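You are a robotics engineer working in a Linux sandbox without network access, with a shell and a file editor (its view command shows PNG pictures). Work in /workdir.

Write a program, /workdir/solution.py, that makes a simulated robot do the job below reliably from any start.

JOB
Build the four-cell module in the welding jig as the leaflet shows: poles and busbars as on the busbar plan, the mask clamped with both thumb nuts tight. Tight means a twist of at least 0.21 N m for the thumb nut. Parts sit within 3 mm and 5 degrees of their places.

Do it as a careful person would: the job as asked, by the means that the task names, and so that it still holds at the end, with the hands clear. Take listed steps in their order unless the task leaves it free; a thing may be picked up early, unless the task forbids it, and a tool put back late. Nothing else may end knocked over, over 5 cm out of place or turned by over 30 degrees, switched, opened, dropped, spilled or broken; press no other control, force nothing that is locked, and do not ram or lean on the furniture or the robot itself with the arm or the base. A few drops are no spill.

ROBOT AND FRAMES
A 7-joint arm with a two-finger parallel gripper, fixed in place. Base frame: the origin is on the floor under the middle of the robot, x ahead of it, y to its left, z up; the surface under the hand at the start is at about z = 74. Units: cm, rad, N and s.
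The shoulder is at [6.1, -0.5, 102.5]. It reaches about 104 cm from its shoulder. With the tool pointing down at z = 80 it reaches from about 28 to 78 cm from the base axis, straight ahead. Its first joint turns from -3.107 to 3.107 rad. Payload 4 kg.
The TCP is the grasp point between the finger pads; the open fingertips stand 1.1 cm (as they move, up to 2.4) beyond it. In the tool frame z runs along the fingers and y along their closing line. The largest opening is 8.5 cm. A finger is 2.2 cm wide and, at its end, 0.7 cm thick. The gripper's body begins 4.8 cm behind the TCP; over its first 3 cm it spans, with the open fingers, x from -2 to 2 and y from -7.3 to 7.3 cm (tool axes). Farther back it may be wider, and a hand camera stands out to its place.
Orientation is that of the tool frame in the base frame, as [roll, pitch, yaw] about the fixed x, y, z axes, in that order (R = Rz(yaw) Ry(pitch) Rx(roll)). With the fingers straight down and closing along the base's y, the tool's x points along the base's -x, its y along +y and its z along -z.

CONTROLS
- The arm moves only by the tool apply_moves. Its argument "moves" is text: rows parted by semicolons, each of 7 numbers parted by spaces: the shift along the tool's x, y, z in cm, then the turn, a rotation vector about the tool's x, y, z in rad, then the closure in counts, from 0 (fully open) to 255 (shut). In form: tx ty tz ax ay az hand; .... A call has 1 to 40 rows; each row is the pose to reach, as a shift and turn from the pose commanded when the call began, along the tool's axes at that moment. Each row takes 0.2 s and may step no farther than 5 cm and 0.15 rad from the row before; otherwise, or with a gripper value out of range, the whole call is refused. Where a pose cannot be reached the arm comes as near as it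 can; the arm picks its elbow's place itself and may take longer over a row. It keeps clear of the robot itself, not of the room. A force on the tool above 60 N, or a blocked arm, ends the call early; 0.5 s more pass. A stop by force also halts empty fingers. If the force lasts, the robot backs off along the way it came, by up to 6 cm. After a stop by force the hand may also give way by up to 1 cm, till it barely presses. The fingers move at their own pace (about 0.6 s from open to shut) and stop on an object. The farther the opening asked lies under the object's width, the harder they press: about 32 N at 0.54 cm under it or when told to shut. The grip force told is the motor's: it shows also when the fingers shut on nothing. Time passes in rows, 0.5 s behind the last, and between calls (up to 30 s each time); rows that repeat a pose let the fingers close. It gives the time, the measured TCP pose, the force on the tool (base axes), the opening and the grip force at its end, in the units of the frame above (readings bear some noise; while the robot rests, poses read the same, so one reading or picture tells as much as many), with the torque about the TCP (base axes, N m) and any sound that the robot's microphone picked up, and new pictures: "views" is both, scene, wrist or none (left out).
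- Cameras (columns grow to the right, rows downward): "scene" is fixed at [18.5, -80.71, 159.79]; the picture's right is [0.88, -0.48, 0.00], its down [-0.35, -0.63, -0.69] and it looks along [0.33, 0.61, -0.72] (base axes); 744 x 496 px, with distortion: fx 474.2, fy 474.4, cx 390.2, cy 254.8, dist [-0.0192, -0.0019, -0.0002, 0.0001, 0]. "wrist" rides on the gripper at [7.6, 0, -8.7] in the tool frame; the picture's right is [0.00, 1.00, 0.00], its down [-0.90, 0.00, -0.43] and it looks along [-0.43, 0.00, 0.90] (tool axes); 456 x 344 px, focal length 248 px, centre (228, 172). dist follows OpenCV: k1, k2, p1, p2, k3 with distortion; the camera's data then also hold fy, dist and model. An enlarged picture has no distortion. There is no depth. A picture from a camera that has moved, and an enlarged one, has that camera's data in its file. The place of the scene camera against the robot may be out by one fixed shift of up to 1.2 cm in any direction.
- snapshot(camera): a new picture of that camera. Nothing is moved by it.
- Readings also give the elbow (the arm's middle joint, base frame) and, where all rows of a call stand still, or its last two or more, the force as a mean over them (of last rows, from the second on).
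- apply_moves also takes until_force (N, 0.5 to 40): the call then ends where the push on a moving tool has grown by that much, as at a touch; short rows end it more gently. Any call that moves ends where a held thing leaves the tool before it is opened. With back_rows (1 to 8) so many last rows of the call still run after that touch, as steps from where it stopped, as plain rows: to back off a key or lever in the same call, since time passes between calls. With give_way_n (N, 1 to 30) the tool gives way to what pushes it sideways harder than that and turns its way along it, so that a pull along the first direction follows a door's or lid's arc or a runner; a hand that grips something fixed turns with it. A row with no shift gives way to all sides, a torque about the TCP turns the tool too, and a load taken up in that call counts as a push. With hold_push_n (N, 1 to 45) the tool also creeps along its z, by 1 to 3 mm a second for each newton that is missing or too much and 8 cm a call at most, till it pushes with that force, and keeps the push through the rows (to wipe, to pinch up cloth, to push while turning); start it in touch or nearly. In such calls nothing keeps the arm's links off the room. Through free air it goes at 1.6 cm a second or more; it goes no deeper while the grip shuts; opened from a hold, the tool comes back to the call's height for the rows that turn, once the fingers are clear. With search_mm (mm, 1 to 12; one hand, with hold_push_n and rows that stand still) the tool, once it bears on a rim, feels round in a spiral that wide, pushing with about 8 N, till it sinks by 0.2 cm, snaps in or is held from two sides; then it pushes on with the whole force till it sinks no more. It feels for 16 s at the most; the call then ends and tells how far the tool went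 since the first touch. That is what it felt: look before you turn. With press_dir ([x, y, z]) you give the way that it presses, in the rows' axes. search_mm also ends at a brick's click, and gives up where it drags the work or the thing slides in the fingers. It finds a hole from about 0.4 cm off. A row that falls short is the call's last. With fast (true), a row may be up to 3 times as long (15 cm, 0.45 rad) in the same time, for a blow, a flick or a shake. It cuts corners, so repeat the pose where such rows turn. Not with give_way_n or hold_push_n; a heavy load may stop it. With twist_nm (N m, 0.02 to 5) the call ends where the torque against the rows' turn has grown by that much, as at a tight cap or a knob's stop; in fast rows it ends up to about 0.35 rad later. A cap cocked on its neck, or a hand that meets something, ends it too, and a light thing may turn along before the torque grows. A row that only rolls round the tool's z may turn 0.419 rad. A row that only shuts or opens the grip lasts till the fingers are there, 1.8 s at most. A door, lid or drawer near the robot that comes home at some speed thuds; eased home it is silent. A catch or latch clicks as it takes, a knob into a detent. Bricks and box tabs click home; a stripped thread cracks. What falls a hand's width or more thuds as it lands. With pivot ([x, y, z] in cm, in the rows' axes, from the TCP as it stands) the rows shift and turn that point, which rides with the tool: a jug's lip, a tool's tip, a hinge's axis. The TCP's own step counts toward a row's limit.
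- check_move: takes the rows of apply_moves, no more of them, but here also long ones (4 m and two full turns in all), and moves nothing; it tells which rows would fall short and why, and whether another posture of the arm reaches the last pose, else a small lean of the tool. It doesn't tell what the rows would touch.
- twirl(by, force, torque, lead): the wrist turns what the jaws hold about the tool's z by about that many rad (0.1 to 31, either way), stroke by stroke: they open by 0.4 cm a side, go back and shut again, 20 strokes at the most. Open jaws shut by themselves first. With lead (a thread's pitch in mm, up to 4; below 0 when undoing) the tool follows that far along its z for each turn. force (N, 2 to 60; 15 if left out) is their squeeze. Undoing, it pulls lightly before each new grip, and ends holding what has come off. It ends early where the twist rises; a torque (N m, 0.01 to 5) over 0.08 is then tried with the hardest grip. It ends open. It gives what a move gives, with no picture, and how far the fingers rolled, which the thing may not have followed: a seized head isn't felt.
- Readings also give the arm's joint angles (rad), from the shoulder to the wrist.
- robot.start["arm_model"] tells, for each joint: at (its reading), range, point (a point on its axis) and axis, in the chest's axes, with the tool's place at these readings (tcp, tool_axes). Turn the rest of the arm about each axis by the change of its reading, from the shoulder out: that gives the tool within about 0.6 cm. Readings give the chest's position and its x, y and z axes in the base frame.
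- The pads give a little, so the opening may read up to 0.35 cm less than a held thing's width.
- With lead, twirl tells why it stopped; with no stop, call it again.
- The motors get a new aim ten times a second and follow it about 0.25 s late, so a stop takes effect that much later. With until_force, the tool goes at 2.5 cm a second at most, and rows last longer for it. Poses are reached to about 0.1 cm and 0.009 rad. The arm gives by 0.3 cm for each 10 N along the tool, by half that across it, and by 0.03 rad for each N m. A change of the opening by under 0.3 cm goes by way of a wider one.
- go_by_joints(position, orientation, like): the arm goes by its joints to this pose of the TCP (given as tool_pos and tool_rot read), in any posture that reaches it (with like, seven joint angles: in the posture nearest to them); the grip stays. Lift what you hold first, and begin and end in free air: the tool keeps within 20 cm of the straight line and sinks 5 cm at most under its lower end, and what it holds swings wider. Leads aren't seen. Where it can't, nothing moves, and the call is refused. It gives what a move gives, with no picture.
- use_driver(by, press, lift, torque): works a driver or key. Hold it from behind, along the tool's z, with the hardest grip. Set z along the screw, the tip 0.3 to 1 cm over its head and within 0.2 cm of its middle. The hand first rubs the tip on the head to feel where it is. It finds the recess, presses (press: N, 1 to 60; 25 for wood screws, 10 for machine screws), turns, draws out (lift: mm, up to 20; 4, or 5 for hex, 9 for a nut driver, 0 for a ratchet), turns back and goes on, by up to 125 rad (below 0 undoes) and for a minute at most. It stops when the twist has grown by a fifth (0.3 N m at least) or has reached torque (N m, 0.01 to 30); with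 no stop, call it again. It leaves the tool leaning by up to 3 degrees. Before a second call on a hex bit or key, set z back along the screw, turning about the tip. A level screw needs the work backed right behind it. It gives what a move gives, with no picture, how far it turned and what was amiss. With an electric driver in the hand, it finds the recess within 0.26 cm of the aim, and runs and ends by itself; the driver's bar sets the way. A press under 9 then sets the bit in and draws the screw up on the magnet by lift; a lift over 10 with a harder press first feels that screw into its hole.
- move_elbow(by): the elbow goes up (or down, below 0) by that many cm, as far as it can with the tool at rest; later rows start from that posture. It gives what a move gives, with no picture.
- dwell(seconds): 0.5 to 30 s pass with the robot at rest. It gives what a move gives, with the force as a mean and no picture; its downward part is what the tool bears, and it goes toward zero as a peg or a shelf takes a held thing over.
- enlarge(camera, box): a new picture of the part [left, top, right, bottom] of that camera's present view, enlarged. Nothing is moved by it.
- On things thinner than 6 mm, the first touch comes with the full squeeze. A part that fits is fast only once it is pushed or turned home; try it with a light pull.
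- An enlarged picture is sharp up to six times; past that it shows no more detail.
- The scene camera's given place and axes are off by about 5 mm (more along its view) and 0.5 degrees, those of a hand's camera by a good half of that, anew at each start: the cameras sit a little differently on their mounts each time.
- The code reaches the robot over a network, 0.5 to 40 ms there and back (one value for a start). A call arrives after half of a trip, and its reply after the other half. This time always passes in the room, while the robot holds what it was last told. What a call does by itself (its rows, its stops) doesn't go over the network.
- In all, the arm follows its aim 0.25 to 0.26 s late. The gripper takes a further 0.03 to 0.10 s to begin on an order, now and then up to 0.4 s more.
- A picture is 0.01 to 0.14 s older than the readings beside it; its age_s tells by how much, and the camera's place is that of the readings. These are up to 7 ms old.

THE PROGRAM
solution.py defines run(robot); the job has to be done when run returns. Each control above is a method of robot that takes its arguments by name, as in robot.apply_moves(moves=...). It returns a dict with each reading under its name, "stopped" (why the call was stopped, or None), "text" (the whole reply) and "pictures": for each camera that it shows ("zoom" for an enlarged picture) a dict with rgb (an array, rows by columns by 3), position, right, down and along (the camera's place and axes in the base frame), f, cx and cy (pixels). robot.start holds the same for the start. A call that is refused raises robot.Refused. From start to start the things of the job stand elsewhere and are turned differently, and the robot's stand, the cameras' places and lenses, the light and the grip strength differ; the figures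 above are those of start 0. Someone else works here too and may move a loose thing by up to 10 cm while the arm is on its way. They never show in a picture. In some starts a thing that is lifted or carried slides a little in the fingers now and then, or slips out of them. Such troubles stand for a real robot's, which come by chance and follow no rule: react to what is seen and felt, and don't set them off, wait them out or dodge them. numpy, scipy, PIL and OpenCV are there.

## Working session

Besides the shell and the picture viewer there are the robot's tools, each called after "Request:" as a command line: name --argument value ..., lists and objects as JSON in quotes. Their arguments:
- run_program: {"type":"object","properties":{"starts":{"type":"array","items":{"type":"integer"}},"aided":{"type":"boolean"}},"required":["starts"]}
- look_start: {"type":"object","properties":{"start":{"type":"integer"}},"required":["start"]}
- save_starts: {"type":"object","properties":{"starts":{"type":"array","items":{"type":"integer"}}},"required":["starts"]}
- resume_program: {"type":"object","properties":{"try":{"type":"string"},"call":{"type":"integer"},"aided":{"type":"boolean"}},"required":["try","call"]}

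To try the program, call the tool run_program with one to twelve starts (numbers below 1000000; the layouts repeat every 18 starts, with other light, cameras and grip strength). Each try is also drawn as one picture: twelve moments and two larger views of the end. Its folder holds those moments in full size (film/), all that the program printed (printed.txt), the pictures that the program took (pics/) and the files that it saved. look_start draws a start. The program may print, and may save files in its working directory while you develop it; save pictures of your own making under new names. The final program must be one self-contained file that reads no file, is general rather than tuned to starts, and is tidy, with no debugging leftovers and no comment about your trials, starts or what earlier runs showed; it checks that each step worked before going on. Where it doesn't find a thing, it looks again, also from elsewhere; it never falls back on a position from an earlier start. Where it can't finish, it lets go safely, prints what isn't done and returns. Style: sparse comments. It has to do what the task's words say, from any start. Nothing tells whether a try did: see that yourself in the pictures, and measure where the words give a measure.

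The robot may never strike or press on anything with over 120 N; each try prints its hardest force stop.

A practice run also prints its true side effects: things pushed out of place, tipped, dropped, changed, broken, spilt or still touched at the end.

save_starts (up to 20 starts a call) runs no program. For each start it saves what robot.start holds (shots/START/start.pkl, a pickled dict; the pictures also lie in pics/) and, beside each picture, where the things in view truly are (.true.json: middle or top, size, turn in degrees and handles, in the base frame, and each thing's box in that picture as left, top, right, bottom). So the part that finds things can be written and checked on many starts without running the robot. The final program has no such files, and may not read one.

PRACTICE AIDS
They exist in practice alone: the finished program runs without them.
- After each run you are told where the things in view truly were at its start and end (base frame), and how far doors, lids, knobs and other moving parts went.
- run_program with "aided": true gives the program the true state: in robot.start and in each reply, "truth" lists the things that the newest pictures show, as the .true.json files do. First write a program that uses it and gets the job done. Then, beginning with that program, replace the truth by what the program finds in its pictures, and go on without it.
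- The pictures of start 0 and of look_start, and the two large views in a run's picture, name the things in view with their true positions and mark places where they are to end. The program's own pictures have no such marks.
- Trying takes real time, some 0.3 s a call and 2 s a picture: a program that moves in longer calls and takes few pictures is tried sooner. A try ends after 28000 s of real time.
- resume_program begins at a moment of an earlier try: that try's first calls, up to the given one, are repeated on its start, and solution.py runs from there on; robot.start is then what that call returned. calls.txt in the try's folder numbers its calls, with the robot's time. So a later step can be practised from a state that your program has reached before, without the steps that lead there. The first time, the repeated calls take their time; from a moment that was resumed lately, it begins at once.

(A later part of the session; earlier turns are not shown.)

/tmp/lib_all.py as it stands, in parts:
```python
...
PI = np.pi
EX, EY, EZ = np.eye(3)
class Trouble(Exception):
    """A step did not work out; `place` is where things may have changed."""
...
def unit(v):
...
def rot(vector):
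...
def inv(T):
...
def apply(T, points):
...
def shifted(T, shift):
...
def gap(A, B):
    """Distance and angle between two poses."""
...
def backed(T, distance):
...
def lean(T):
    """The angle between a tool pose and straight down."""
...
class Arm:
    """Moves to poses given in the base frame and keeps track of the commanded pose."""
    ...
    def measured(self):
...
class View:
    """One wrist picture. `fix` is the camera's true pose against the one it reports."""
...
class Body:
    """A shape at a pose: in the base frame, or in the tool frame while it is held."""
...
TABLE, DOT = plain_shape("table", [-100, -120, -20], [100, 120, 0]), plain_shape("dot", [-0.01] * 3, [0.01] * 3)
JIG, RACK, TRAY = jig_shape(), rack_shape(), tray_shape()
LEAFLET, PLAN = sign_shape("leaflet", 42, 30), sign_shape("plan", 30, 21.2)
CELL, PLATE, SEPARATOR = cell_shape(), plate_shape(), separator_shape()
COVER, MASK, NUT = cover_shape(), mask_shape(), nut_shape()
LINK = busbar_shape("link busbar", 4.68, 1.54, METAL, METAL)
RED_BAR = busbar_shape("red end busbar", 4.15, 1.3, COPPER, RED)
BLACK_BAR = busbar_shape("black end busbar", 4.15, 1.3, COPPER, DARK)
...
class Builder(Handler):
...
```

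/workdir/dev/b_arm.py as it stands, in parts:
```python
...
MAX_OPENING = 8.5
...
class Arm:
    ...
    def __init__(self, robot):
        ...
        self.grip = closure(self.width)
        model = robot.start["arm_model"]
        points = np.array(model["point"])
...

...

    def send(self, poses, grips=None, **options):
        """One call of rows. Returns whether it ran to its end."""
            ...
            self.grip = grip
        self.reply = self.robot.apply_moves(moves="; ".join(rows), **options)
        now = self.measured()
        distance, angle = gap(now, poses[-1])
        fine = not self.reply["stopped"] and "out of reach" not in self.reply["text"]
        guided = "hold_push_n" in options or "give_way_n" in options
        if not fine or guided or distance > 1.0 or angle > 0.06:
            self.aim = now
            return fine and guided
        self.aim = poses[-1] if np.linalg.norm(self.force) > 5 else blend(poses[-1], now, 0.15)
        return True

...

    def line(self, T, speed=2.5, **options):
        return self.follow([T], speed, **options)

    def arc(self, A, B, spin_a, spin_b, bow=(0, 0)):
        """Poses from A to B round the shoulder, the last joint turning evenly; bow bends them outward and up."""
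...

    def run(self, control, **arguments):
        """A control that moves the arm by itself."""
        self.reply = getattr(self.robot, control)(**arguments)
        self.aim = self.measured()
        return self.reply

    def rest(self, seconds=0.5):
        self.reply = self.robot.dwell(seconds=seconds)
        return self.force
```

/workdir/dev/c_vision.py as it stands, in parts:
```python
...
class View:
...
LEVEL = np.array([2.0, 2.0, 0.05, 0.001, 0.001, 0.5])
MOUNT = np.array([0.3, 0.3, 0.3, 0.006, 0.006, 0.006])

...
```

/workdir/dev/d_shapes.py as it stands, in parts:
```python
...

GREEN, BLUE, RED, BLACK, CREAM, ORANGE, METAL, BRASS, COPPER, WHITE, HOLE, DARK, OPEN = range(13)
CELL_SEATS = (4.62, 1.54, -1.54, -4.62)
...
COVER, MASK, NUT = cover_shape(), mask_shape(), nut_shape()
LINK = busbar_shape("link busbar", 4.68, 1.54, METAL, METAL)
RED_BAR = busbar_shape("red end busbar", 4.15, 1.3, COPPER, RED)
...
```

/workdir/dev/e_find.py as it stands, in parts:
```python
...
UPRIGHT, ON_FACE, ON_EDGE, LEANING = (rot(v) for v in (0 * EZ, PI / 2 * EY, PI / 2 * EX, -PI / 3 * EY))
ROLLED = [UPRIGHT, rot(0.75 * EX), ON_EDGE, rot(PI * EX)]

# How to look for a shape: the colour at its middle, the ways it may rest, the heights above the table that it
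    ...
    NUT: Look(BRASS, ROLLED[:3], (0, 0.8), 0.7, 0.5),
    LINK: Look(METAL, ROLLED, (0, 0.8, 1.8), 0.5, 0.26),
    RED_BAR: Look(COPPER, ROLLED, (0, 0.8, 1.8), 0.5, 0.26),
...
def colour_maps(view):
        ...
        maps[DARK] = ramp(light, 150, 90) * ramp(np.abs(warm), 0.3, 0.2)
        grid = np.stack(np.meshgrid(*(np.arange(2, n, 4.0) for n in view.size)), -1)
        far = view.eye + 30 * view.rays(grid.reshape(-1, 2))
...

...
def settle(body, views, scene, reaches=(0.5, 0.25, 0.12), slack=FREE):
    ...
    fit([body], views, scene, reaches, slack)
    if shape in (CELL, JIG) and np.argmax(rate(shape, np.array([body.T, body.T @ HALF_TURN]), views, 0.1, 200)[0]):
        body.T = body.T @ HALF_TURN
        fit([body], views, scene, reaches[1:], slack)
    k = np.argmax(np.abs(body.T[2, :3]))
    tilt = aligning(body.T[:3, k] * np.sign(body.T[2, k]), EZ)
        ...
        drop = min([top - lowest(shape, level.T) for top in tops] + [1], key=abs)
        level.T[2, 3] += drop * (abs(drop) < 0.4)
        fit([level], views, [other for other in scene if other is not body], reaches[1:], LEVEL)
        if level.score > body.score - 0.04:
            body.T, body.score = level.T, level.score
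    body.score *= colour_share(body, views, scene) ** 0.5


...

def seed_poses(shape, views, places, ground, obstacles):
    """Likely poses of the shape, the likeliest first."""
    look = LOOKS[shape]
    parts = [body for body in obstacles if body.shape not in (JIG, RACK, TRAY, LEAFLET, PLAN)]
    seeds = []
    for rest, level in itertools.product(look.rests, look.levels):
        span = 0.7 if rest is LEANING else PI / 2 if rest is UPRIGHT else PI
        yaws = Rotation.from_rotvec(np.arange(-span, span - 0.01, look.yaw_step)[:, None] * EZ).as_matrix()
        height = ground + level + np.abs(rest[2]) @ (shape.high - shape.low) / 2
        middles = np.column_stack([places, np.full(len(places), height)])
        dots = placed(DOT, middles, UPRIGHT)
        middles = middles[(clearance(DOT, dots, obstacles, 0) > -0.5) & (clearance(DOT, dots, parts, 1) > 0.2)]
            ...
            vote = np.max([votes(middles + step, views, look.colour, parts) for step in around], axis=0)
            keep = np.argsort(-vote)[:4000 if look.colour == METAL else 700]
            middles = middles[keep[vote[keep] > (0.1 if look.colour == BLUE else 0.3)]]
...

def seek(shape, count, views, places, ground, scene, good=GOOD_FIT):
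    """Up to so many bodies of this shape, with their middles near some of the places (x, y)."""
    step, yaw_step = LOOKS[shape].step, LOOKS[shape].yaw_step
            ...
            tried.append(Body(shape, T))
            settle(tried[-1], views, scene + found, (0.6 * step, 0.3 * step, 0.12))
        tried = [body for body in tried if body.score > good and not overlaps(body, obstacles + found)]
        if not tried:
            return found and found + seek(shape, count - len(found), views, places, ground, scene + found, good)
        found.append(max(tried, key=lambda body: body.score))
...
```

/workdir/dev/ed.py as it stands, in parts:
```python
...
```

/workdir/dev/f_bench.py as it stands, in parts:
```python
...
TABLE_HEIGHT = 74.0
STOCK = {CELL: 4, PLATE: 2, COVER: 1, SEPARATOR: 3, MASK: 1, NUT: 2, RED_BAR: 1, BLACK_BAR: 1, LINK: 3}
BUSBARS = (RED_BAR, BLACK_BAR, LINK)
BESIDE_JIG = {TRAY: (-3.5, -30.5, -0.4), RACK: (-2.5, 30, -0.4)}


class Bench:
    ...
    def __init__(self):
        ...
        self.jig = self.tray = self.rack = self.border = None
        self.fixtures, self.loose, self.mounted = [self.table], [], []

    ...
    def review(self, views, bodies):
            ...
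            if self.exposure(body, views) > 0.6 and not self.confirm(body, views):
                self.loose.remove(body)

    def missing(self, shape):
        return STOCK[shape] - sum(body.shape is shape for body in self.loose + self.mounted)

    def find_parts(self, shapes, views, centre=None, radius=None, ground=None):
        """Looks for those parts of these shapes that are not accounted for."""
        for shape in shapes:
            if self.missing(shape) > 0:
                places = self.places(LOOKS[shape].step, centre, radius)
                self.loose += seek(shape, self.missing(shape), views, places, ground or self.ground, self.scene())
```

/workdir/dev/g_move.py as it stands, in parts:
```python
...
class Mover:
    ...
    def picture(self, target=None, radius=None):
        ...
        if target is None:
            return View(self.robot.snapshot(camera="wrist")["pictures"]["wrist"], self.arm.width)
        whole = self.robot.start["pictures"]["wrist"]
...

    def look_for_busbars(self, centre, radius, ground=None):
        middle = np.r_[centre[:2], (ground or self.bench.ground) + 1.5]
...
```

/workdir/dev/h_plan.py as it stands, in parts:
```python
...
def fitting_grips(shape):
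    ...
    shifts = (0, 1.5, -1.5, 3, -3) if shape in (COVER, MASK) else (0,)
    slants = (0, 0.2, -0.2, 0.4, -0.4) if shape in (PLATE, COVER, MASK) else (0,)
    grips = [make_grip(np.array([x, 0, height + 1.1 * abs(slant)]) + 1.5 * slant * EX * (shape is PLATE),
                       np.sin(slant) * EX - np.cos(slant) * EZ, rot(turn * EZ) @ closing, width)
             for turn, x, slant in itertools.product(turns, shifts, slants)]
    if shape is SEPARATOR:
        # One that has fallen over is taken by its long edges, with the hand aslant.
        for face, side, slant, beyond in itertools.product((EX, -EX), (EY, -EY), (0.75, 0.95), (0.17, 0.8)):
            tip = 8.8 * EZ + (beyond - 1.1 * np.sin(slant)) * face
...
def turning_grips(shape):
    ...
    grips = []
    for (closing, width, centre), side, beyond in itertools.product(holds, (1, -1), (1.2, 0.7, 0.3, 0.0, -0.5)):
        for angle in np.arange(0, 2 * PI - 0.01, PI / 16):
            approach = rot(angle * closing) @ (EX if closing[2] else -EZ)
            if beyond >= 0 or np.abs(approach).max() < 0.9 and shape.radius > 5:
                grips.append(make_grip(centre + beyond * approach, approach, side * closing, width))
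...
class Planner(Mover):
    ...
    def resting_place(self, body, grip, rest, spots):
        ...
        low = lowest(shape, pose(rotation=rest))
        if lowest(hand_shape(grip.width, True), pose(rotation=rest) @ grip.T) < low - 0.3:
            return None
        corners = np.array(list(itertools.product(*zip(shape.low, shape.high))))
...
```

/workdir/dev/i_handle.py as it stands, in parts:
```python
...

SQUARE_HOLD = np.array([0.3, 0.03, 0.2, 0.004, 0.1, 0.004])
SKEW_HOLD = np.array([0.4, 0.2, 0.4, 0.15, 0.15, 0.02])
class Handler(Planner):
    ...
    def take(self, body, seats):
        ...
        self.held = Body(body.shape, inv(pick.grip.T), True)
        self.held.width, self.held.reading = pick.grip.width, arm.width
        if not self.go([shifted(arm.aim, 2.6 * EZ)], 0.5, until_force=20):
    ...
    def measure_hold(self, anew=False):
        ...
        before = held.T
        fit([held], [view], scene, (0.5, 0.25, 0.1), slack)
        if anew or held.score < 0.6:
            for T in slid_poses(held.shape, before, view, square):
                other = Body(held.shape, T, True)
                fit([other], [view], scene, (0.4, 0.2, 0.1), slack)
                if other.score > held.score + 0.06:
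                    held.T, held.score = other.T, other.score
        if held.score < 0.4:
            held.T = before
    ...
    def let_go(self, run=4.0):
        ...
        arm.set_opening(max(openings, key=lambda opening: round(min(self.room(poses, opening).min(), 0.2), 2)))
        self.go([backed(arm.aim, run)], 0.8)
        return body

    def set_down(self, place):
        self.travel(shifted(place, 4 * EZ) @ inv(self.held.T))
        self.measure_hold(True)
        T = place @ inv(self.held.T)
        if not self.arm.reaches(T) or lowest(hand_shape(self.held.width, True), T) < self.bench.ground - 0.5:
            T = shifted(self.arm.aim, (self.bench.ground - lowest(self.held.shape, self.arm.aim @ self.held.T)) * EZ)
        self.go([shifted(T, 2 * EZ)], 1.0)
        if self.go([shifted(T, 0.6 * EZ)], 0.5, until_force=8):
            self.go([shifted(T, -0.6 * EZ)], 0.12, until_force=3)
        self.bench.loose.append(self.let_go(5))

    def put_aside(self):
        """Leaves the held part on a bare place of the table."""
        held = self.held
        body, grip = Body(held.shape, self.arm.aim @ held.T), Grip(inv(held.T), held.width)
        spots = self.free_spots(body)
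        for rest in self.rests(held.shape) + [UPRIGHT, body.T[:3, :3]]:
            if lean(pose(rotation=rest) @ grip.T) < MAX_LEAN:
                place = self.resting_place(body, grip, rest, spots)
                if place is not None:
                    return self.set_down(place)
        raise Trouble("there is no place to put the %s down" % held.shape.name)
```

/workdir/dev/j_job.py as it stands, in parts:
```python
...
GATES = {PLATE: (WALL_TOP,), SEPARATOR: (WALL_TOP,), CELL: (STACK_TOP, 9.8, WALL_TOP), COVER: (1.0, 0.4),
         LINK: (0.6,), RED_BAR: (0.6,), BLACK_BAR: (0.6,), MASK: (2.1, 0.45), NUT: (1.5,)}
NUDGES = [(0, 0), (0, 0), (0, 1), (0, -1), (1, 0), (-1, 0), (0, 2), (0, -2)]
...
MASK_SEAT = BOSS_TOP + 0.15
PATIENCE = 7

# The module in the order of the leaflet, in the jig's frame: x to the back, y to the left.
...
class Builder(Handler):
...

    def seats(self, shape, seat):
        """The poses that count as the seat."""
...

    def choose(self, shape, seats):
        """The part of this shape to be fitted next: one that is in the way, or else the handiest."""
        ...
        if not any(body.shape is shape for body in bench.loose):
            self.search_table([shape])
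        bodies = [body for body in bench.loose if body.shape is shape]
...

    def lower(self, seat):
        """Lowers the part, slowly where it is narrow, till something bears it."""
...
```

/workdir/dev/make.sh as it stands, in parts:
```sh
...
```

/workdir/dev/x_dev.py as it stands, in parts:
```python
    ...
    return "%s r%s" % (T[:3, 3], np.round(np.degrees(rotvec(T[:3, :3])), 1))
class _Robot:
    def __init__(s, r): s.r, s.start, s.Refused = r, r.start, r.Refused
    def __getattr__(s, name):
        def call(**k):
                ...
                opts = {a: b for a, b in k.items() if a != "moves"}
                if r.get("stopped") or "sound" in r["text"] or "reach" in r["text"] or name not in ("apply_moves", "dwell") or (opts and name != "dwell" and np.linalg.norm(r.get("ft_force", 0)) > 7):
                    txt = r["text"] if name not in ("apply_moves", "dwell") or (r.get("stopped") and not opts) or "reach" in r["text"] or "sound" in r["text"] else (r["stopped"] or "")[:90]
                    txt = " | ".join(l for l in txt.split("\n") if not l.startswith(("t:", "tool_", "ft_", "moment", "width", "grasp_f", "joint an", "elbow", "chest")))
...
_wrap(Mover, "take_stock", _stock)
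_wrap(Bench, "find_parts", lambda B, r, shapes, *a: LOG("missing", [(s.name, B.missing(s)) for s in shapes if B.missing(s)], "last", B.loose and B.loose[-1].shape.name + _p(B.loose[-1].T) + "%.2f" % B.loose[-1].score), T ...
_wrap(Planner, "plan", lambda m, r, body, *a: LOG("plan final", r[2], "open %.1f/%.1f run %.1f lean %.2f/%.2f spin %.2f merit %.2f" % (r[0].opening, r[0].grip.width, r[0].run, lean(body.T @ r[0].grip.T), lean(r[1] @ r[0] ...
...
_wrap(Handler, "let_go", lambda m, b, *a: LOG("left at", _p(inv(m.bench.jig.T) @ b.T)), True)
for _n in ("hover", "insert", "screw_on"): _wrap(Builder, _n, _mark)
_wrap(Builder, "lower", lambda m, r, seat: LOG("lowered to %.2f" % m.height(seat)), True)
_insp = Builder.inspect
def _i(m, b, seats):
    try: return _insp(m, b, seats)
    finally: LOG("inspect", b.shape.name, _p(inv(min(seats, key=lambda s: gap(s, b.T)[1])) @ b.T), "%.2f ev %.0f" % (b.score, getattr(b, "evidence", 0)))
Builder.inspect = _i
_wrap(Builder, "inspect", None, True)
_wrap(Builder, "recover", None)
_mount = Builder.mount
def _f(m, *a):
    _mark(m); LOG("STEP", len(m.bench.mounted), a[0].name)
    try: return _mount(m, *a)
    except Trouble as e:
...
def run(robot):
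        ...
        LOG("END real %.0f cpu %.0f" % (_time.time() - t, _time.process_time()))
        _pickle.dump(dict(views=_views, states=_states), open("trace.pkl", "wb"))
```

```bash
cd /workdir/dev; cat > resume.py <<'E'
"""resume.py RUN_K CALL 'code using m' : dev build that goes on from a moment of an earlier try"""
import sys,pickle,base64,zlib,subprocess,numpy as np
run,call,code=sys.argv[1].replace('_','_start'),int(sys.argv[2]),sys.argv[3]
t=pickle.load(open(f'/workdir/runs/{run}/trace.pkl','rb'))
S={v['n']:v['state'] for v in t['views']}; S.update(t['states'])
n=max(k for k in S if k<=call); print('state of call',n)
st=t.get('start') or pickle.load(open('/workdir/shots/%d/start.pkl'%(int(run.split('start')[1])%18),'rb'))
start=dict(arm_model=st['arm_model'],f=st['f'] if 'f' in st else st['pictures']['wrist']['f'])
blob=base64.b64encode(zlib.compress(pickle.dumps((S[n],start,call)))).decode()
open('/tmp/x_res.py','w').write('''
import base64 as _b64, zlib as _zl
_S,_START,_CALL=_pickle.loads(_zl.decompress(_b64.b64decode("%s")))
_ALL={s.name:s for s in (TABLE,JIG,RACK,TRAY,LEAFLET,PLAN,CELL,PLATE,SEPARATOR,COVER,MASK,NUT,LINK,RED_BAR,BLACK_BAR)}
def _mk(t):
    b=Body(_ALL[t[0]],t[1].copy(),t[2]); b.score=t[3]; b.width=t[4]; b.reading=t[4]; b.anchor=b.T.copy(); return b
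def _run(robot):
    robot.start={**robot.start,"arm_model":_START["arm_model"],"pictures":{"wrist":dict(rgb=np.zeros((344,456,3),np.uint8),f=_START["f"])}}
    _st["n"]=_CALL
    m=Builder(robot); B=m.bench; View.fix,View.gain=_S["fix"],_S["gain"]; B.border=_S["border"]
    B.fixtures,B.loose,B.mounted=([_mk(t) for t in _S[k]] for k in ("fixtures","loose","mounted"))
    B.table,B.jig,B.tray,B.rack=B.fixtures[:4]
    m.held=_S["held"] and _mk(_S["held"]); m.arm.grip=_S["grip"]
    m.take_stock=lambda: None
    exec(%r,{**globals(),"m":m,"B":B,"arm":m.arm})
'''%(blob,code))
subprocess.run(['./make.sh','x_dev.py','/tmp/x_res.py'])
E
python - <<'E'
from ed import sub
sub('x_dev.py','''        _pickle.dump(dict(views=_views, states=_states), open''','''        _pickle.dump(dict(views=_views, states=_states, start=_st.get("start")), open''')
sub('x_dev.py','''class _Robot:''','''_init = Arm.__init__
def _ai(s, robot):
    _st["start"] = dict(arm_model=robot.start["arm_model"], f=robot.start["pictures"]["wrist"]["f"]); _init(s, robot)
Arm.__init__ = _ai
_send = Arm.send
def _as(s, poses, grips=None, **o):
    r = _send(s, poses, grips, **o)
    if not r and not s.reply["stopped"]:
        LOG("SHORT", len(poses), _p(poses[-1]), "got", _p(s.measured()), s.reply["joint angles"], " | ".join(l for l in s.reply["text"].split("\\n") if not l.startswith(("t:", "tool_", "ft_", "moment", "width", "grasp_f", "joint an", "chest"))))
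    return r
Arm.send = _as
class _Robot:''')
E
python resume.py 015_7 514 'print(arm.reply["joint angles"]); m.setbacks=5
middle=np.r_[[b for b in B.loose if b.shape is SEPARATOR][-1].middle[:2],B.ground+4]; print(middle)
for s in [(-0.8, (0, 0.25)), (0.8, (0, -0.25)), (2.2, (0.1, 0)),(-2.2, (0.3, 0))]:
    try: m.travel(m.viewpoint(middle,31,*s))
    except Trouble as e: print(e)
    print(arm.reply["joint angles"], arm.reply["elbow"])
print(list(arm.reply)); print(list(m.robot.dwell(seconds=0.5)))'
```

```text
2038 ../solution.py
state of call 514
```

Request:
resume_program --try "015_start7" --call 514

```text
start 7: the program ran to its end; ended at 827 s after 5 calls; force stops 0; side effects: none; picture: runs/016_start7/film.png
truly, at the start (base frame, cm): flat cell middle [37.9, 21.8, 80.0], turned -175.0 degrees; flat cell middle [45.1, -2.6, 80.0], turned 177.0 degrees; flat cell middle [39.8, -3.3, 80.0], turned 176.0 degrees; flat cell middle [38.0, 41.4, 80.0], turned 39.0 degrees; end plate middle [72.0, 9.2, 80.0], turned -48.0 degrees; end plate middle [62.2, 44.7, 80.0], turned -126.0 degrees; separator middle [59.5, 22.7, 79.7], turned -90.0 degrees; separator middle [59.5, 18.9, 79.7], turned -90.0 degrees; separator middle [59.5, 15.1, 79.7], turned -90.0 degrees; insulating cover middle [54.5, -36.5, 76.0], turned -90.0 degrees; link busbar middle [48.5, -29.0, 76.4], turned -90.0 degrees; link busbar middle [48.5, -36.5, 76.4], turned -90.0 degrees; link busbar middle [48.5, -44.0, 76.4], turned -90.0 degrees; red end busbar middle [43.5, -29.0, 76.4], turned -90.0 degrees; black end busbar middle [43.5, -36.5, 76.4], turned -90.0 degrees; welding mask middle [63.8, -29.4, 75.7], turned 102.0 degrees
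truly, at the end (base frame, cm): flat cell middle [37.9, 21.8, 80.0], turned -175.0 degrees; flat cell middle [45.1, -2.6, 80.0], turned 177.0 degrees; flat cell middle [39.8, -3.3, 80.0], turned 176.0 degrees; flat cell middle [38.0, 41.4, 80.0], turned 39.0 degrees; end plate middle [56.0, 1.3, 81.2], turned -90.0 degrees; end plate middle [56.1, -13.2, 81.2], turned -90.0 degrees; separator middle [56.0, -6.0, 80.1], turned -90.0 degrees; separator middle [65.3, -13.5, 74.1], turned -115.0 degrees; separator middle [56.0, -2.9, 80.1], turned -90.0 degrees; insulating cover middle [54.5, -36.5, 76.0], turned -90.0 degrees; link busbar middle [48.5, -29.0, 76.4], turned -90.0 degrees; link busbar middle [48.5, -36.5, 76.4], turned -90.0 degrees; link busbar middle [48.5, -44.0, 76.4], turned -90.0 degrees; red end busbar middle [43.5, -29.0, 76.4], turned -90.0 degrees; black end busbar middle [43.5, -36.5, 76.4], turned -90.0 degrees; welding mask middle [63.8, -29.4, 75.7], turned 102.0 degrees
[0.541, 0.745, -0.576, 1.054, 0.4, 1.354, 1.93]
[51.51 44.45 78.01]
[0.55, 0.991, -0.024, 0.508, -0.22, 1.691, -0.812] [36.6, 18.21, 125.54]
the arm was stopped: out of reach
[0.916, 0.958, -0.112, 0.571, 0.29, 1.649, 0.771] [27.17, 26.73, 126.66]
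the arm was stopped: out of reach
[0.653, 0.737, -0.445, 1.037, 0.358, 1.351, 1.969] [28.79, 16.64, 133.72]
[1.112, 0.501, 0.586, 1.546, -0.401, 0.906, -1.834] [15.61, 17.86, 139.17]
['stopped', 'text', 't', 'tool_pos', 'tool_rot', 'ft_force', 'moment', 'width', 'grasp_force', 'joint angles', 'elbow', "joints allow a turn about the tool's z of", 'chest position', 'chest axes', 'pictures']
['stopped', 'text', 't', 'tool_pos', 'tool_rot', 'ft_force', 'mean force', 'moment', 'width', 'grasp_force', 'joint angles', 'elbow', 'chest position', 'chest axes', 'pictures']
```

```bash
cd /workdir/dev; cat ../runs/016_start7/trace.txt | cut -c1-600
```

```text
 815.1 #516  SHORT 18 [47.56 50.23 97.66] r[104.7 128.9  -2.3] got [48.89 48.93 97.82] r[108.9 128.5  -1.2] [0.916, 0.958, -0.112, 0.571, 0.29, 1.649, 0.771] elbow: [27.17, 26.73, 126.66] | joints allow a turn about the tool's z of: [4.014, -2.269]
 818.0 #517  SHORT 12 [47.8  43.39 98.5 ] r[ 14.5 175.5   6.7] got [46.7  44.7  98.59] r[ 10.8 174.7   3.3] [0.653, 0.737, -0.445, 1.037, 0.358, 1.351, 1.969] elbow: [28.79, 16.64, 133.72] | joints allow a turn about the tool's z of: [5.585, -1.222]
 826.5 #519  END real 17 cpu 1
```

```bash
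cd /workdir/dev; mkdir -p old/v3; cp [a-x]_*.py old/v3/; python - <<'E'
from ed import sub
# ---- arm
sub('b_arm.py','''        self.reply = self.robot.apply_moves(moves="; ".join(rows), **options)
        now = self.measured()
        distance, angle = gap(now, poses[-1])
        fine = not self.reply["stopped"] and "out of reach" not in self.reply["text"]
        guided = "hold_push_n" in options or "give_way_n" in options
        if not fine or guided or distance > 1.0 or angle > 0.06:
            self.aim = now
            return fine and guided
''','''        self.call("apply_moves", moves="; ".join(rows), **options)
        fine = not self.reply["stopped"] and "out of reach" not in self.reply["text"]
        if fine and gap(self.measured(), poses[-1])[0] > 0.4:
            self.rest(1.0)
        now = self.measured()
        distance, angle = gap(now, poses[-1])
        if not fine or distance > 1.0 or angle > 0.06:
            self.aim = now
            return False
''')
sub('b_arm.py','''    def send(self, poses''','''    def call(self, control, **arguments):
        try:
            self.reply = getattr(self.robot, control)(**arguments)
        except self.robot.Refused as refusal:
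            raise Trouble("a call was refused (%s)" % refusal)
        return self.reply

    def send(self, poses''')
sub('b_arm.py','''    def line(self, T, speed=2.5, **options):
        return self.follow([T], speed, **options)

''','')
sub('b_arm.py','''    def run(self, control, **arguments):
        """A control that moves the arm by itself."""
        self.reply = getattr(self.robot, control)(**arguments)
        self.aim = self.measured()
        return self.reply

    def rest(self, seconds=0.5):
        self.reply = self.robot.dwell(seconds=seconds)
        return self.force
''','''    def twirl(self, angle, torque, pitch):
        """Turns what is between the fingers along its thread. Returns how far, and whether the torque was met."""
        reply = self.call("twirl", by=float(angle), force=15, torque=torque, lead=float(np.copysign(10 * pitch, angle)))
        self.aim, self.grip = self.measured(), closure(self.width)
        return abs(reply["fingers rolled"]), "torque asked" in (reply["stopped"] or "")

    def rest(self, seconds=0.5):
        """Stands still; returns the mean force on the tool."""
        return np.array(self.call("dwell", seconds=seconds)["mean force"])
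''')
# ---- shapes
sub('d_shapes.py','HOLE, DARK, OPEN = range(13)','HOLE, DARK, SHINY, EDGY, OPEN = range(15)')
sub('d_shapes.py','4.68, 1.54, METAL, METAL)','4.68, 1.54, SHINY, SHINY)')
# ---- finding
sub('e_find.py','''    LINK: Look(METAL, ROLLED''','''    LINK: Look(EDGY, ROLLED''')
sub('e_find.py','''ROLLED = [UPRIGHT, rot(0.75 * EX), ON_EDGE, rot(PI * EX)]
''','''ROLLED = [UPRIGHT, rot(0.85 * EX), ON_EDGE, rot(PI * EX)]
ASKEW = [rot(angle * axis) for axis in (EX, EY) for angle in (0.3, 0.6, 0.95, 1.28)]
END_OVER_END = pose(STACK_TOP * EZ, rot(PI * EX))
TWINS = {JIG: [HALF_TURN], PLATE: [END_OVER_END], CELL: [HALF_TURN, END_OVER_END, END_OVER_END @ HALF_TURN]}
''')
sub('e_find.py','''        grid = np.stack(np.meshgrid(*(np.arange(2, n, 4.0)''','''        maps[SHINY] = np.maximum(maps[METAL], 0.7 * maps[GREEN])
        steps = cv2.morphologyEx(view.smooth(), cv2.MORPH_GRADIENT, np.ones((7, 7), np.uint8))
        maps[EDGY] = ramp(steps.max(2), 10, 30)
        grid = np.stack(np.meshgrid(*(np.arange(2, n, 4.0)''')
sub('e_find.py','''    if shape in (CELL, JIG) and np.argmax(rate(shape, np.array([body.T, body.T @ HALF_TURN]), views, 0.1, 200)[0]):
        body.T = body.T @ HALF_TURN
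        fit([body], views, scene, reaches[1:], slack)
''','''    twins = [body] + [Body(shape, body.T @ twin) for twin in TWINS.get(shape, ()) if (body.T @ twin)[2, 2] > -0.9]
    if len(twins) > 1:
        best = max(twins, key=lambda twin: colour_share(twin, views, [other for other in scene if other is not body]))
        if best is not body:
            body.T = best.T
            fit([body], views, scene, reaches[1:], slack)
''')
sub('e_find.py','''        level.T[2, 3] += drop * (abs(drop) < 0.4)
        fit([level], views, [other for other in scene if other is not body], reaches[1:], LEVEL)
        if level.score > body.score - 0.04:
            body.T, body.score = level.T, level.score
    body.score *= colour_share(body, views, scene) ** 0.5
''','''        borne = abs(drop) < 0.45 and shape in STOCK
        level.T[2, 3] += drop * (abs(drop) < 0.45)
        fit([level], views, [other for other in scene if other is not body], reaches[1:], RESTING if borne else LEVEL)
        if level.score > body.score - (0.07 if borne else 0.04):
            body.T, body.score = level.T, level.score
    share = colour_share(body, views, scene)
    if shape in (RED_BAR, BLACK_BAR):
        rival = Body(BLACK_BAR if shape is RED_BAR else RED_BAR, body.T)
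        fits = share > colour_share(rival, views, [other for other in scene if other is not body])
        share = max(share, 0.35) * fits
    body.score *= share ** 0.5
''')
sub('c_vision.py','''MOUNT = np.array''','''RESTING = np.array([2.0, 2.0, 0.01, 0.001, 0.001, 0.5])
MOUNT = np.array''')
sub('f_bench.py','''STOCK = {CELL: 4, PLATE: 2, COVER: 1, SEPARATOR: 3, MASK: 1, NUT: 2, RED_BAR: 1, BLACK_BAR: 1, LINK: 3}
BUSBARS = (RED_BAR, BLACK_BAR, LINK)
''','')
open('d_shapes.py','a').write('''BUSBARS = (RED_BAR, BLACK_BAR, LINK)
STOCK = {CELL: 4, PLATE: 2, COVER: 1, SEPARATOR: 3, MASK: 1, NUT: 2, RED_BAR: 1, BLACK_BAR: 1, LINK: 3}
''')
sub('e_find.py','''def seed_poses(shape, views, places, ground, obstacles):
    """Likely poses of the shape, the likeliest first."""
    look = LOOKS[shape]
    parts = [body for body in obstacles if body.shape not in (JIG, RACK, TRAY, LEAFLET, PLAN)]
    seeds = []
    for rest, level in itertools.product(look.rests, look.levels):
''','''def skyline(places, ground, bodies):
    """How high above the table the bodies stand at each place."""
    heights = np.zeros(len(places))
    for body in bodies:
        blocks, up = body.shape.blocks, body.T[2, :3] + 1e-9
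        start = apply(inv(body.T), np.column_stack([places, np.full(len(places), ground)]))[:, None] - blocks[:, :3]
        a, b = (-blocks[:, 3:6] - start) / up, (blocks[:, 3:6] - start) / up
        enter, leave = np.minimum(a, b).max(2), np.maximum(a, b).min(2)
        heights = np.maximum(heights, np.max(leave * (enter < leave), axis=1))
    return heights


def seed_poses(shape, views, places, ground, obstacles, tumbled):
    """Likely poses of the shape, the likeliest first. One that has tumbled may lean, or lie on top of things."""
    look = LOOKS[shape]
    parts = [body for body in obstacles if body.shape in STOCK]
    ways = list(itertools.product(look.rests, look.levels))
    if tumbled:
        tops = skyline(places, ground, obstacles)
        ways = list(itertools.product(ASKEW + [rot(2.7 * EY)] * (shape in BUSBARS), (0.4,)))
        ways += itertools.product(look.rests + ASKEW[::2], [np.where(tops > 1.1, tops, -10)])
    seeds = []
    for rest, level in ways:
''')
sub('e_find.py','''        middles = np.column_stack([places, np.full(len(places), height)])
        dots''','''        middles = np.column_stack([places, np.broadcast_to(height, len(places))])
        middles = middles[middles[:, 2] > ground - 3]
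        dots''')
sub('e_find.py','''            keep = np.argsort(-vote)[:4000 if look.colour == METAL else 700]''','''            keep = np.argsort(-vote)[:4000 if look.colour in (METAL, EDGY) else 700]''')
sub('e_find.py','''def seek(shape, count, views, places, ground, scene, good=GOOD_FIT):
    """Up to so many bodies of this shape, with their middles near some of the places (x, y)."""''','''def seek(shape, count, views, places, ground, scene, good=GOOD_FIT, tumbled=False, doubts=()):
    """Up to so many bodies of this shape, with their middles near some of the places (x, y).

    Where a part was looked for in vain before (`doubts`), it takes a clearer fit.
    """''')
sub('e_find.py','''seed_poses(shape, views, places, ground, obstacles)
    tilt = 0.02 if step > 1 else 0.07''','''seed_poses(shape, views, places, ground, obstacles, tumbled)
    tilt = 0.02 if step > 1 else 0.1 if tumbled else 0.07''')
sub('e_find.py','''(0.6 * step, 0.3 * step, 0.12))
''','''(0.6 * step, 0.3 * step, 0.12))
            if any(doubt.shape is shape and np.linalg.norm(doubt.middle - tried[-1].middle) < 1.5 for doubt in doubts):
                tried[-1].score -= 0.12
''')
sub('e_find.py','''            return found and found + seek(shape, count - len(found), views, places, ground, scene + found, good)''','''            return found and found + seek(shape, count - len(found), views, places, ground, scene + found, good,
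                                          tumbled, doubts)''')
# ---- bench
sub('f_bench.py','''        self.fixtures, self.loose, self.mounted = [self.table], [], []''','''        self.fixtures, self.loose, self.mounted, self.doubts = [self.table], [], [], []''')
sub('f_bench.py','''                self.loose.remove(body)
''','''                self.loose.remove(body)
                self.doubts.append(body)
''')
sub('f_bench.py','''    def find_parts(self, shapes, views, centre=None, radius=None, ground=None):
        """Looks for those parts of these shapes that are not accounted for."""
        for shape in shapes:
            if self.missing(shape) > 0:
                places = self.places(LOOKS[shape].step, centre, radius)
                self.loose += seek(shape, self.missing(shape), views, places, ground or self.ground, self.scene())
''','''    def lacking(self, shapes):
        return [shape for shape in shapes if self.missing(shape) > 0]

    def find_parts(self, shapes, views, centre=None, radius=None, tumbled=False, beyond=1.5):
        """Looks for those parts of these shapes that are not accounted for."""
        for shape in self.lacking(shapes):
            places = self.places(LOOKS[shape].step, centre, radius, beyond)
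            self.loose += seek(shape, self.missing(shape), views, places, self.ground, self.scene(),
                               GOOD_FIT + 0.05 * tumbled, tumbled, self.doubts)
''')
# ---- moving
s=open('g_move.py').read()
s=s[:s.index('    def look_for_busbars')]+'''    def look_again(self, place, distance=30, reach=28):
        """Looks at a part of the table from all round, forgets what has gone and finds what is missing."""
        bench = self.bench
        self.arm.set_opening(MAX_OPENING)
        middle = np.r_[place[:2], bench.ground + 4]
        stations = [(-2.2, (0.3, 0)), (-0.8, (0, 0.25)), (0.8, (0, -0.25)), (2.2, (0.1, 0))]
        views = self.look_round(middle, distance, stations, [()])
        if views:
            bench.review(views, [body for body in bench.loose if np.linalg.norm((body.middle - middle)[:2]) < 16])
            for tumbled, radius in itertools.product((False, True), sorted({14, reach})):
                bench.find_parts(STOCK, views, middle, radius, tumbled, 4)

    def search_table(self, shapes, closely=False):
        """Looks for missing parts all over the table: from high up and then, if need be, patch by patch."""
        bench = self.bench
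        self.arm.set_opening(MAX_OPENING)
        views = self.survey(52, 0.5)
        bench.review(views, [body for body in bench.loose if body.shape not in BUSBARS])
        for tumbled in (False, True):
            bench.find_parts(STOCK, views, tumbled=tumbled, beyond=4)
        patches = list(bench.places(20, beyond=-4)) * closely
        while patches and bench.lacking(shapes):
            patches.sort(key=lambda patch: -np.linalg.norm(patch - self.arm.aim[:2, 3]))
            self.look_again(patches.pop(), 26, 16)

    def take_stock(self):
        bench = self.bench
        self.arm.set_opening(MAX_OPENING)
        views = self.survey()
        bench.find_fixtures(views)
        bench.loose.clear()
        bench.find_parts([CELL, PLATE], views)
        self.calibrate(views)
        bench.find_parts([SEPARATOR], views, bench.rack.middle, 13)
        bench.find_parts([COVER, SEPARATOR, MASK, NUT], views)
        middle = apply(bench.tray.T, [-6.5, 0, 0.7])
        close = self.look_round(middle, 27, [(-1.4, (0, 0)), (0.1, (0.25, 0)), (1.5, (0, 0))], [(middle, 13)])
        bench.find_parts(BUSBARS, close, middle, 13)
        bench.find_parts([CELL, PLATE, COVER, MASK], views, tumbled=True)
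        for holder, shapes in ((bench.rack, (SEPARATOR, CELL, PLATE)), (bench.tray, BUSBARS + (NUT, COVER))):
            if bench.lacking(shapes):
                self.look_again(holder.middle)
        if bench.lacking(STOCK):
            self.search_table(STOCK)
'''
open('g_move.py','w').write(s)
# ---- planning
sub('h_plan.py','''    slants = (0, 0.2, -0.2, 0.4, -0.4) if shape in (PLATE, COVER, MASK) else (0,)
    grips = [make_grip(np.array([x, 0, height + 1.1 * abs(slant)]) + 1.5 * slant * EX * (shape is PLATE),
                       np.sin(slant) * EX - np.cos(slant) * EZ, rot(turn * EZ) @ closing, width)
             for turn, x, slant in itertools.product(turns, shifts, slants)]''','''    slants = (0, 0.2, -0.2, 0.4, -0.4) if shape in (PLATE, COVER, MASK) else (0,)
    heights = (height, 0) if shape is COVER else (height,)
    grips = [make_grip(np.array([x, 0, z + 1.1 * abs(slant)]) + 1.5 * slant * EX * (shape is PLATE),
                       np.sin(slant) * EX - np.cos(slant) * EZ, rot(turn * EZ) @ closing, width)
             for turn, x, z, slant in itertools.product(turns, shifts, heights, slants)]''')
sub('h_plan.py','(0.75, 0.95), (0.17, 0.8))','(0.75, 0.95), (0.2, 0.8))')
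sub('h_plan.py','(1.2, 0.7, 0.3, 0.0, -0.5))','(1.2, 0.7, 0.2, -0.1, -0.5))')
sub('h_plan.py','''            if beyond >= 0 or np.abs''','''            if beyond > -0.2 or np.abs''')
sub('h_plan.py','''pose(rotation=rest) @ grip.T) < low - 0.3:
            return None''','''pose(rotation=rest) @ grip.T) < low - 0.3 - 0.6 * (shape in BUSBARS):
            return None''')
# ---- handling
sub('i_handle.py','''SQUARE_HOLD = np.array([0.3, 0.03, 0.2, 0.004, 0.1, 0.004])''','''SQUARE_HOLD = np.array([0.3, 0.03, 0.1, 0.004, 0.1, 0.004])''')
sub('i_handle.py','''        self.held.width, self.held.reading = pick.grip.width, arm.width''','''        self.held.anchor, self.held.width, self.held.reading = self.held.T, pick.grip.width, arm.width''')
sub('i_handle.py','''        fit([held], [view], scene, (0.5, 0.25, 0.1), slack)
        if anew or held.score < 0.6:
            for T in slid_poses(held.shape, before, view, square):
                other = Body(held.shape, T, True)
                fit([other], [view], scene, (0.4, 0.2, 0.1), slack)
                if other.score > held.score + 0.06:
                    held.T, held.score = other.T, other.score
''','''        fit([held], [view], scene, (0.5, 0.25, 0.1), slack, [held.anchor])
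        if anew or held.score < 0.6:
            for T in slid_poses(held.shape, before, view, square):
                other = Body(held.shape, T, True)
                fit([other], [view], scene, (0.4, 0.2, 0.1), slack * [1, 1, 3, 1, 1, 1])
                if other.score > held.score + 0.06:
                    held.T, held.anchor, held.score = other.T, other.T, other.score
''')
s=open('i_handle.py').read()
s=s[:s.index('    def set_down')]+'''    def set_down(self, place):
        """Lowers the held part till it, or else a fingertip, touches the table."""
        held, ground = self.held, self.bench.ground
        self.travel(shifted(place, 4 * EZ) @ inv(held.T))
        try:
            self.measure_hold(True)
        except Trouble:
            if self.held is None:
                raise
        T = place @ inv(held.T)
        if not self.arm.reaches(T) or lean(T) > MAX_LEAN + 0.2:
            T = self.arm.aim
        T = shifted(T, (ground - min(lowest(held.shape, T @ held.T), lowest(hand_shape(held.width, True), T))) * EZ)
        if self.go([shifted(T, 2 * EZ), shifted(T, 0.6 * EZ)], 0.5, until_force=8):
            self.go([shifted(T, -0.6 * EZ)], 0.12, until_force=3)
        body = self.let_go(5)
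        body.T = shifted(body.T, (ground - lowest(body.shape, body.T)) * EZ)
        self.bench.loose.append(body)

    def put_aside(self):
        """Leaves the held part on a bare place of the table."""
        held = self.held
        body, grip = Body(held.shape, self.arm.aim @ held.T), Grip(inv(held.T), held.width)
        spots = self.free_spots(body)
        for rest in self.rests(held.shape):
            if lean(pose(rotation=rest) @ grip.T) < MAX_LEAN:
                place = self.resting_place(body, grip, rest, spots)
                if place is not None:
                    return self.set_down(place)
        if not spots:
            raise Trouble("there is no place to put the %s down" % held.shape.name)
        T = self.arm.with_spin(spots[0], -EZ, 0)
        self.set_down(shifted(T @ held.T, (T[2, 3] - min(lowest(held.shape, T @ held.T), T[2, 3] - 2.5)) * EZ))
'''
open('i_handle.py','w').write(s)

# ---- job
s=open('j_job.py').read()
s=s.replace('NUT: (1.5,)}','NUT: (0.5,)}').replace('PATIENCE = 7\n','''PITCH, THREAD_START = 0.125, 0.95
SNUG, TIGHT = 0.07, 0.32
PATIENCE = 8
''')
s=s[:s.index('    def seats(')]+'''    clamped = False

    def seats(self, shape, seat):
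        """The poses that count as the seat."""
        seat = self.bench.jig.T @ seat
        if shape is NUT:
            return [seat @ pose(rotation=rot(angle * EZ)) for angle in np.arange(0, 2 * PI, PI / 6)]
        return [seat] if shape is CELL else [seat, seat @ HALF_TURN]

    def sits(self, body, seats):
        apart = body.middle - apply(seats[0], body.shape.middle)
        if body.shape is NUT:
            return np.linalg.norm(apart[:2]) < 0.3 and -0.4 < apart[2] < THREAD_START + 0.25 and abs(body.T[2, 2]) > 0.98
        return np.linalg.norm(apart) < 0.28 and min(gap(body.T, seat)[1] for seat in seats) < 0.07

'''+s[s.index('    def choose('):s.index('    def lower(')]+'''    def lower(self, seat, firmness):
        """Lowers the part, slowly where it is narrow, till something bears it."""
        for gate in GATES[self.held.shape] + (0,):
            for level, speed, force in ((gate + 0.35, 0.5, 9), (gate - 0.45, 0.12, 5)):
                drop = self.height(seat) - level
                if drop > 0.2 and not self.go([shifted(self.arm.aim, -drop * EZ)], speed, until_force=force * firmness):
                    return

    def give_way(self):
        """Moves with a push from the side, if there is one."""
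        push = self.arm.rest() * [1, 1, 0]
        if np.linalg.norm(push) < 1.2:
            return False
        give = 0.015 + 0.0003 * np.sum(self.held.T[:3, 3] ** 2)
        self.go([shifted(self.arm.aim, 0.3 * EZ + unit(push) * min(give * np.linalg.norm(push), 0.2))], 0.3)
        return True

    def insert(self, seat):
        shape = self.held.shape
        level = GATES[shape][0] + 0.4
        for attempt, nudge in enumerate(NUDGES):
            self.line_up(shifted(seat, np.r_[0.12 * np.array(nudge), level]))
            for _ in range(4):
                self.lower(seat, 1 + 0.15 * attempt)
                if self.height(seat) > 0.15:
                    self.measure_hold()
                level = self.height(seat) + 0.5
                if level < 0.7:
                    return
                if not self.give_way():
                    break
            self.go([shifted(self.arm.aim, (level - self.height(seat)) * EZ)], 0.5)
        self.go([shifted(self.arm.aim, (GATES[shape][0] + 1 - level) * EZ)], 0.6)
        raise Trouble("the %s does not go in" % shape.name, seat[:3, 3])

    def inspect(self, body, seat):
        """Checks in a picture that the part which was let go sits in its seat."""
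        self.arm.rest()
        view = self.picture(apply(body.T, [0, 0, body.shape.high[2] - 1]), min(body.shape.radius, 9) + 0.6)
        seated = Body(body.shape, seat)
        fit([body], [view], self.bench.scene(), (0.4, 0.2, 0.1), np.array([0.2, 0.2, 0.2, 0.05, 0.05, 0.05]))
        fit([seated], [view], self.bench.scene(), (0.25, 0.15, 0.1), np.array([0.05, 0.05, 0.02, 0.01, 0.01, 0.02]))
        likely = [other for other in (body, seated) if other.score > max(0.4, body.score - 0.12)]
        if not any(self.sits(other, [seat]) for other in likely):
            self.bench.loose.append(body)
            raise Trouble("the %s is not seen in its seat" % body.shape.name, body.middle)

    def reach_for(self, nut):
        """Puts the open fingers round a nut that is on its stud."""
        upright = pose(nut.middle - NUT.middle)
        T = min((upright @ grip.T for grip in fitting_grips(NUT)), key=lambda T: abs(self.arm.spin(T) + 1))
        self.arm.set_opening(4.4)
        self.travel(backed(T, 3))
        if not self.go([T], 0.5, until_force=8) and gap(self.arm.aim, T)[0] > 0.4:
            self.go([backed(self.arm.aim, 3)], 1.0)
            raise Trouble("the fingers met something beside the thumb nut", nut.middle)

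    def nut_gap(self, nut, seat):
        """Measures how far the nut between the open fingers stands above the mask."""
        self.arm.rest()
        view = self.picture(nut.middle, 2.8)
        tries = [Body(NUT, pose([*seat[:2, 3], nut.middle[2] - NUT.middle[2] - drop])) for drop in (0, 0.3, 0.6, -0.3)]
        for body in tries:
            fit([body], [view], self.bench.scene(nut), (0.3, 0.15, 0.1), np.array([0.03, 0.03, 0.5, 0.02, 0.02, 1e-3]))
        best = max(tries, key=lambda body: body.score)
        if best.score < 0.45 or not self.sits(best, [seat]):
            self.go([backed(self.arm.aim, 4)], 0.8)
            raise Trouble("the thumb nut is not seen on its stud", nut.middle)
        nut.T, nut.score = pose([*seat[:2, 3], best.T[2, 3]]), best.score
        return nut.T[2, 3] - seat[2, 3]

    def run_down(self, nut, seat):
        """Screws the nut down till it is just short of the mask, which one nut alone would tip."""
        height = start = self.nut_gap(nut, seat)
        for _ in range(6):
            if height < 0.34:
                return
            turn, snug = self.arm.twirl(min((height - 0.22) / PITCH * 2 * PI, 15.7), SNUG, PITCH)
            nut.T[2, 3] -= turn / (2 * PI) * PITCH / 2
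            height = self.nut_gap(nut, seat)
            if snug and height < 0.5:
                return
            if snug:
                self.arm.twirl(-3, TIGHT, PITCH)
        self.go([backed(self.arm.aim, 4)], 0.8)
        nut.caught = height < start - 0.25
        raise Trouble("the thumb nut does not run down its stud", nut.middle)

    def tighten(self, torque):
        """Turns the nut between the fingers till the torque is met; returns how far that was."""
        total = 0
        for _ in range(4):
            turn, met = self.arm.twirl(15.7, torque, PITCH)
            total += turn
            if met:
                return total
        self.go([backed(self.arm.aim, 4)], 0.8)
        raise Trouble("a thumb nut does not get tight")

    def clamp(self):
        """Brings the mask down level, then tightens the nuts by turns till neither gives any more."""
        nuts = self.bench.mounted[-2:]
        if gap(self.arm.aim, nuts[1].T)[0] > 3.5:
            self.reach_for(nuts[1])
        turn = self.tighten(SNUG) - self.arm.twirl(-2.4, TIGHT, PITCH)[0]
        nuts[1].T[2, 3] -= turn / (2 * PI) * PITCH
        for count, nut in enumerate(nuts * 3):
            self.go([backed(self.arm.aim, 3)], 0.8)
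            self.reach_for(nut)
            turn = self.tighten(TIGHT)
            nut.T[2, 3] -= turn / (2 * PI) * PITCH
            if count >= 2 and turn < 0.5:
                break
        self.go([backed(self.arm.aim, 3)], 0.8)
        self.clamped = True

    def mount(self, shape, seat):
        """Returns the part once it sits in its seat."""
        bench, seats = self.bench, self.seats(shape, seat)
        there = [body for body in bench.loose if body.shape is shape and self.sits(body, seats)]
        if there and getattr(there[0], "caught", True):
            body = there[0]
            if shape is NUT:
                self.reach_for(body)
        else:
            seat = self.fetch(shape, seats)
            self.hover(seat)
            self.insert(shifted(seat, THREAD_START * EZ * (shape is NUT)))
            body = self.let_go(0 if shape is NUT else 4)
            if shape is not NUT:
                self.inspect(body, seat)
                body.T = seat
            bench.loose.append(body)
        if shape is NUT:
            self.run_down(body, seats[0])
        bench.loose.remove(body)
        return body

    def recover(self, trouble):
        if self.held is not None:
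            self.put_aside()
        if trouble.place is not None:
            self.look_again(trouble.place)
            if self.bench.lacking(STOCK) and self.setbacks == 1:
                self.search_table(STOCK)

    def build(self):
        mounted, surveyed, trouble = self.bench.mounted, False, None
        while not self.clamped and self.setbacks < PATIENCE:
            try:
                if trouble is not None:
                    self.recover(trouble)
                if not surveyed:
                    self.take_stock()
                    surveyed = True
                elif len(mounted) < len(STEPS):
                    mounted.append(self.mount(*STEPS[len(mounted)]))
                else:
                    self.clamp()
                self.setbacks, trouble = 0, None
            except Trouble as setback:
                print("Setback: %s." % setback)
                self.setbacks, trouble = self.setbacks + 1, setback

    def withdraw(self):
        """Puts down whatever is held and takes the hand clear."""
        for _ in range(3):
            try:
                if self.held is not None:
                    self.put_aside()
                up = self.way_up(self.arm.aim, self.arm.width) or [self.arm.aim]
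                self.go(up + [backed(up[-1], 5)] * self.arm.reaches(backed(up[-1], 5)))
                return
            except Trouble as setback:
                print("Setback: %s." % setback)


def run(robot):
    builder = Builder(robot)
    builder.build()
    builder.withdraw()
    if builder.clamped:
        print("The module is built and both thumb nuts are tight.")
    else:
        left = collections.Counter(shape.name for shape, _ in STEPS[len(builder.bench.mounted):])
        print("Not done:", ", ".join(["fitting %d x %s" % (count, name) for name, count in left.items()]
                                     + ["tightening the thumb nuts"]))
'''
s=s.replace('''            self.search_table([shape])''','''            self.search_table([shape], True)''')
open('j_job.py','w').write(s)
sub('i_handle.py','''        self.go([backed(arm.aim, run)], 0.8)
        return body''','''        if run:
            self.go([backed(arm.aim, run)], 0.8)
        return body''')
# ---- dev
sub('x_dev.py','''for _n in ("hover", "insert", "screw_on")''','''_wrap(Builder, "nut_gap", lambda m, r, nut, seat: LOG("nut gap %.2f score %.2f" % (r, nut.score), "tool", (inv(seat) @ m.arm.measured())[:3, 3]), True)
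_wrap(Builder, "give_way", lambda m, r: LOG("give way", r), True)
for _n in ("hover", "insert", "run_down", "clamp", "reach_for")''')
sub('x_dev.py','lambda m, r, seat: LOG("lowered','lambda m, r, seat, *a: LOG("lowered')
sub('x_dev.py','''_p(inv(min(seats, key=lambda s: gap(s, b.T)[1])) @ b.T)''','''_p(inv(seats) @ b.T)''')
sub('x_dev.py','''lambda B, r, shapes, *a: LOG("missing", [(s.name, B.missing(s)) for s in shapes if B.missing(s)], "last", B.loose and B.loose[-1].shape.name + _p(B.loose[-1].T) + "%.2f" % B.loose[-1].score), True)''','''None, True)
_seek = seek
def seek(shape, count, views, places, *a):
    t = _time.process_time(); r = _seek(shape, count, views, places, *a)
    if _st["n"] > 50 or len(r) < count: LOG("seek", shape.name, count, len(places), "tumbled" * bool(a[3:4] and a[3]), [_p(b.T) + " %.2f" % b.score for b in r], "cpu %.0f" % (_time.process_time() - t))
    return r''')
sub('x_dev.py','''"sound" in r["text"] or "reach" in r["text"] or name''','''"heard" in r["text"] or "reach" in r["text"] or name''')
sub('x_dev.py','''or "reach" in r["text"] or "sound" in r["text"] else''','''or "reach" in r["text"] or "heard" in r["text"] else''')
E
python resume.py 015_15 474 'm.build(); m.withdraw()'
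```

```text
2221 ../solution.py
state of call 474
```

Request:
resume_program --try "015_start15" --call 474

```text
start 15: the program ran to its end; ended at 1737 s after 249 calls; force stops 0; side effects: none; picture: runs/017_start15/film.png
truly, at the start (base frame, cm): flat cell middle [43.4, 0.6, 80.0], turned -125.0 degrees; flat cell middle [51.7, 36.4, 80.0], turned -141.0 degrees; flat cell middle [52.0, 28.0, 80.8], turned 151.0 degrees; flat cell middle [70.3, 5.2, 80.0], turned 148.0 degrees; end plate middle [71.3, -6.7, 80.0], turned 77.0 degrees; end plate middle [39.8, 23.1, 80.0], turned -162.0 degrees; separator middle [59.5, 17.7, 79.7], turned -90.0 degrees; separator middle [59.5, 13.9, 79.7], turned -90.0 degrees; separator middle [59.5, 10.1, 79.7], turned -90.0 degrees; insulating cover middle [54.5, -41.5, 76.0], turned -90.0 degrees; link busbar middle [48.5, -34.0, 76.4], turned -90.0 degrees; link busbar middle [48.7, -41.4, 76.4], turned -88.0 degrees; link busbar middle [48.5, -49.0, 76.4], turned -90.0 degrees; red end busbar middle [43.5, -34.0, 76.4], turned -90.0 degrees; black end busbar middle [43.5, -41.5, 76.4], turned -90.0 degrees; welding mask middle [68.0, -51.1, 75.4], turned 82.0 degrees
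truly, at the end (base frame, cm): flat cell middle [56.1, -6.4, 81.2], turned -90.0 degrees; flat cell middle [56.0, -12.5, 81.2], turned -90.0 degrees; flat cell middle [56.0, -9.4, 81.2], turned 90.0 degrees; flat cell middle [56.0, -15.7, 81.2], turned 90.0 degrees; end plate middle [56.0, -18.2, 81.2], turned 90.0 degrees; end plate middle [56.1, -3.8, 81.2], turned 90.0 degrees; separator middle [56.0, -14.0, 80.1], turned -90.0 degrees; separator middle [56.1, -10.9, 80.1], turned -90.0 degrees; separator middle [56.0, -7.9, 80.1], turned -90.0 degrees; insulating cover middle [56.0, -11.0, 86.4], turned -89.0 degrees; link busbar middle [57.7, -8.4, 87.8], turned -91.0 degrees; link busbar middle [54.4, -11.1, 87.3], turned 88.0 degrees; link busbar middle [57.6, -14.1, 87.3], turned 89.0 degrees; black end busbar middle [54.4, -17.0, 87.3], turned 90.0 degrees; welding mask middle [56.0, -11.1, 88.3], turned 90.0 degrees; thumb nut middle [56.0, -0.2, 89.9], turned -93.0 degrees
Setback: the thumb nut does not run down its stud.
Setback: the thumb nut is not seen on its stud.
Setback: the thumb nut sits askew in the fingers.
Setback: the thumb nut sits askew in the fingers.
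Setback: the thumb nut sits askew in the fingers.
Setback: the thumb nut sits askew in the fingers.
Setback: the thumb nut sits askew in the fingers.
Setback: the thumb nut sits askew in the fingers.
```

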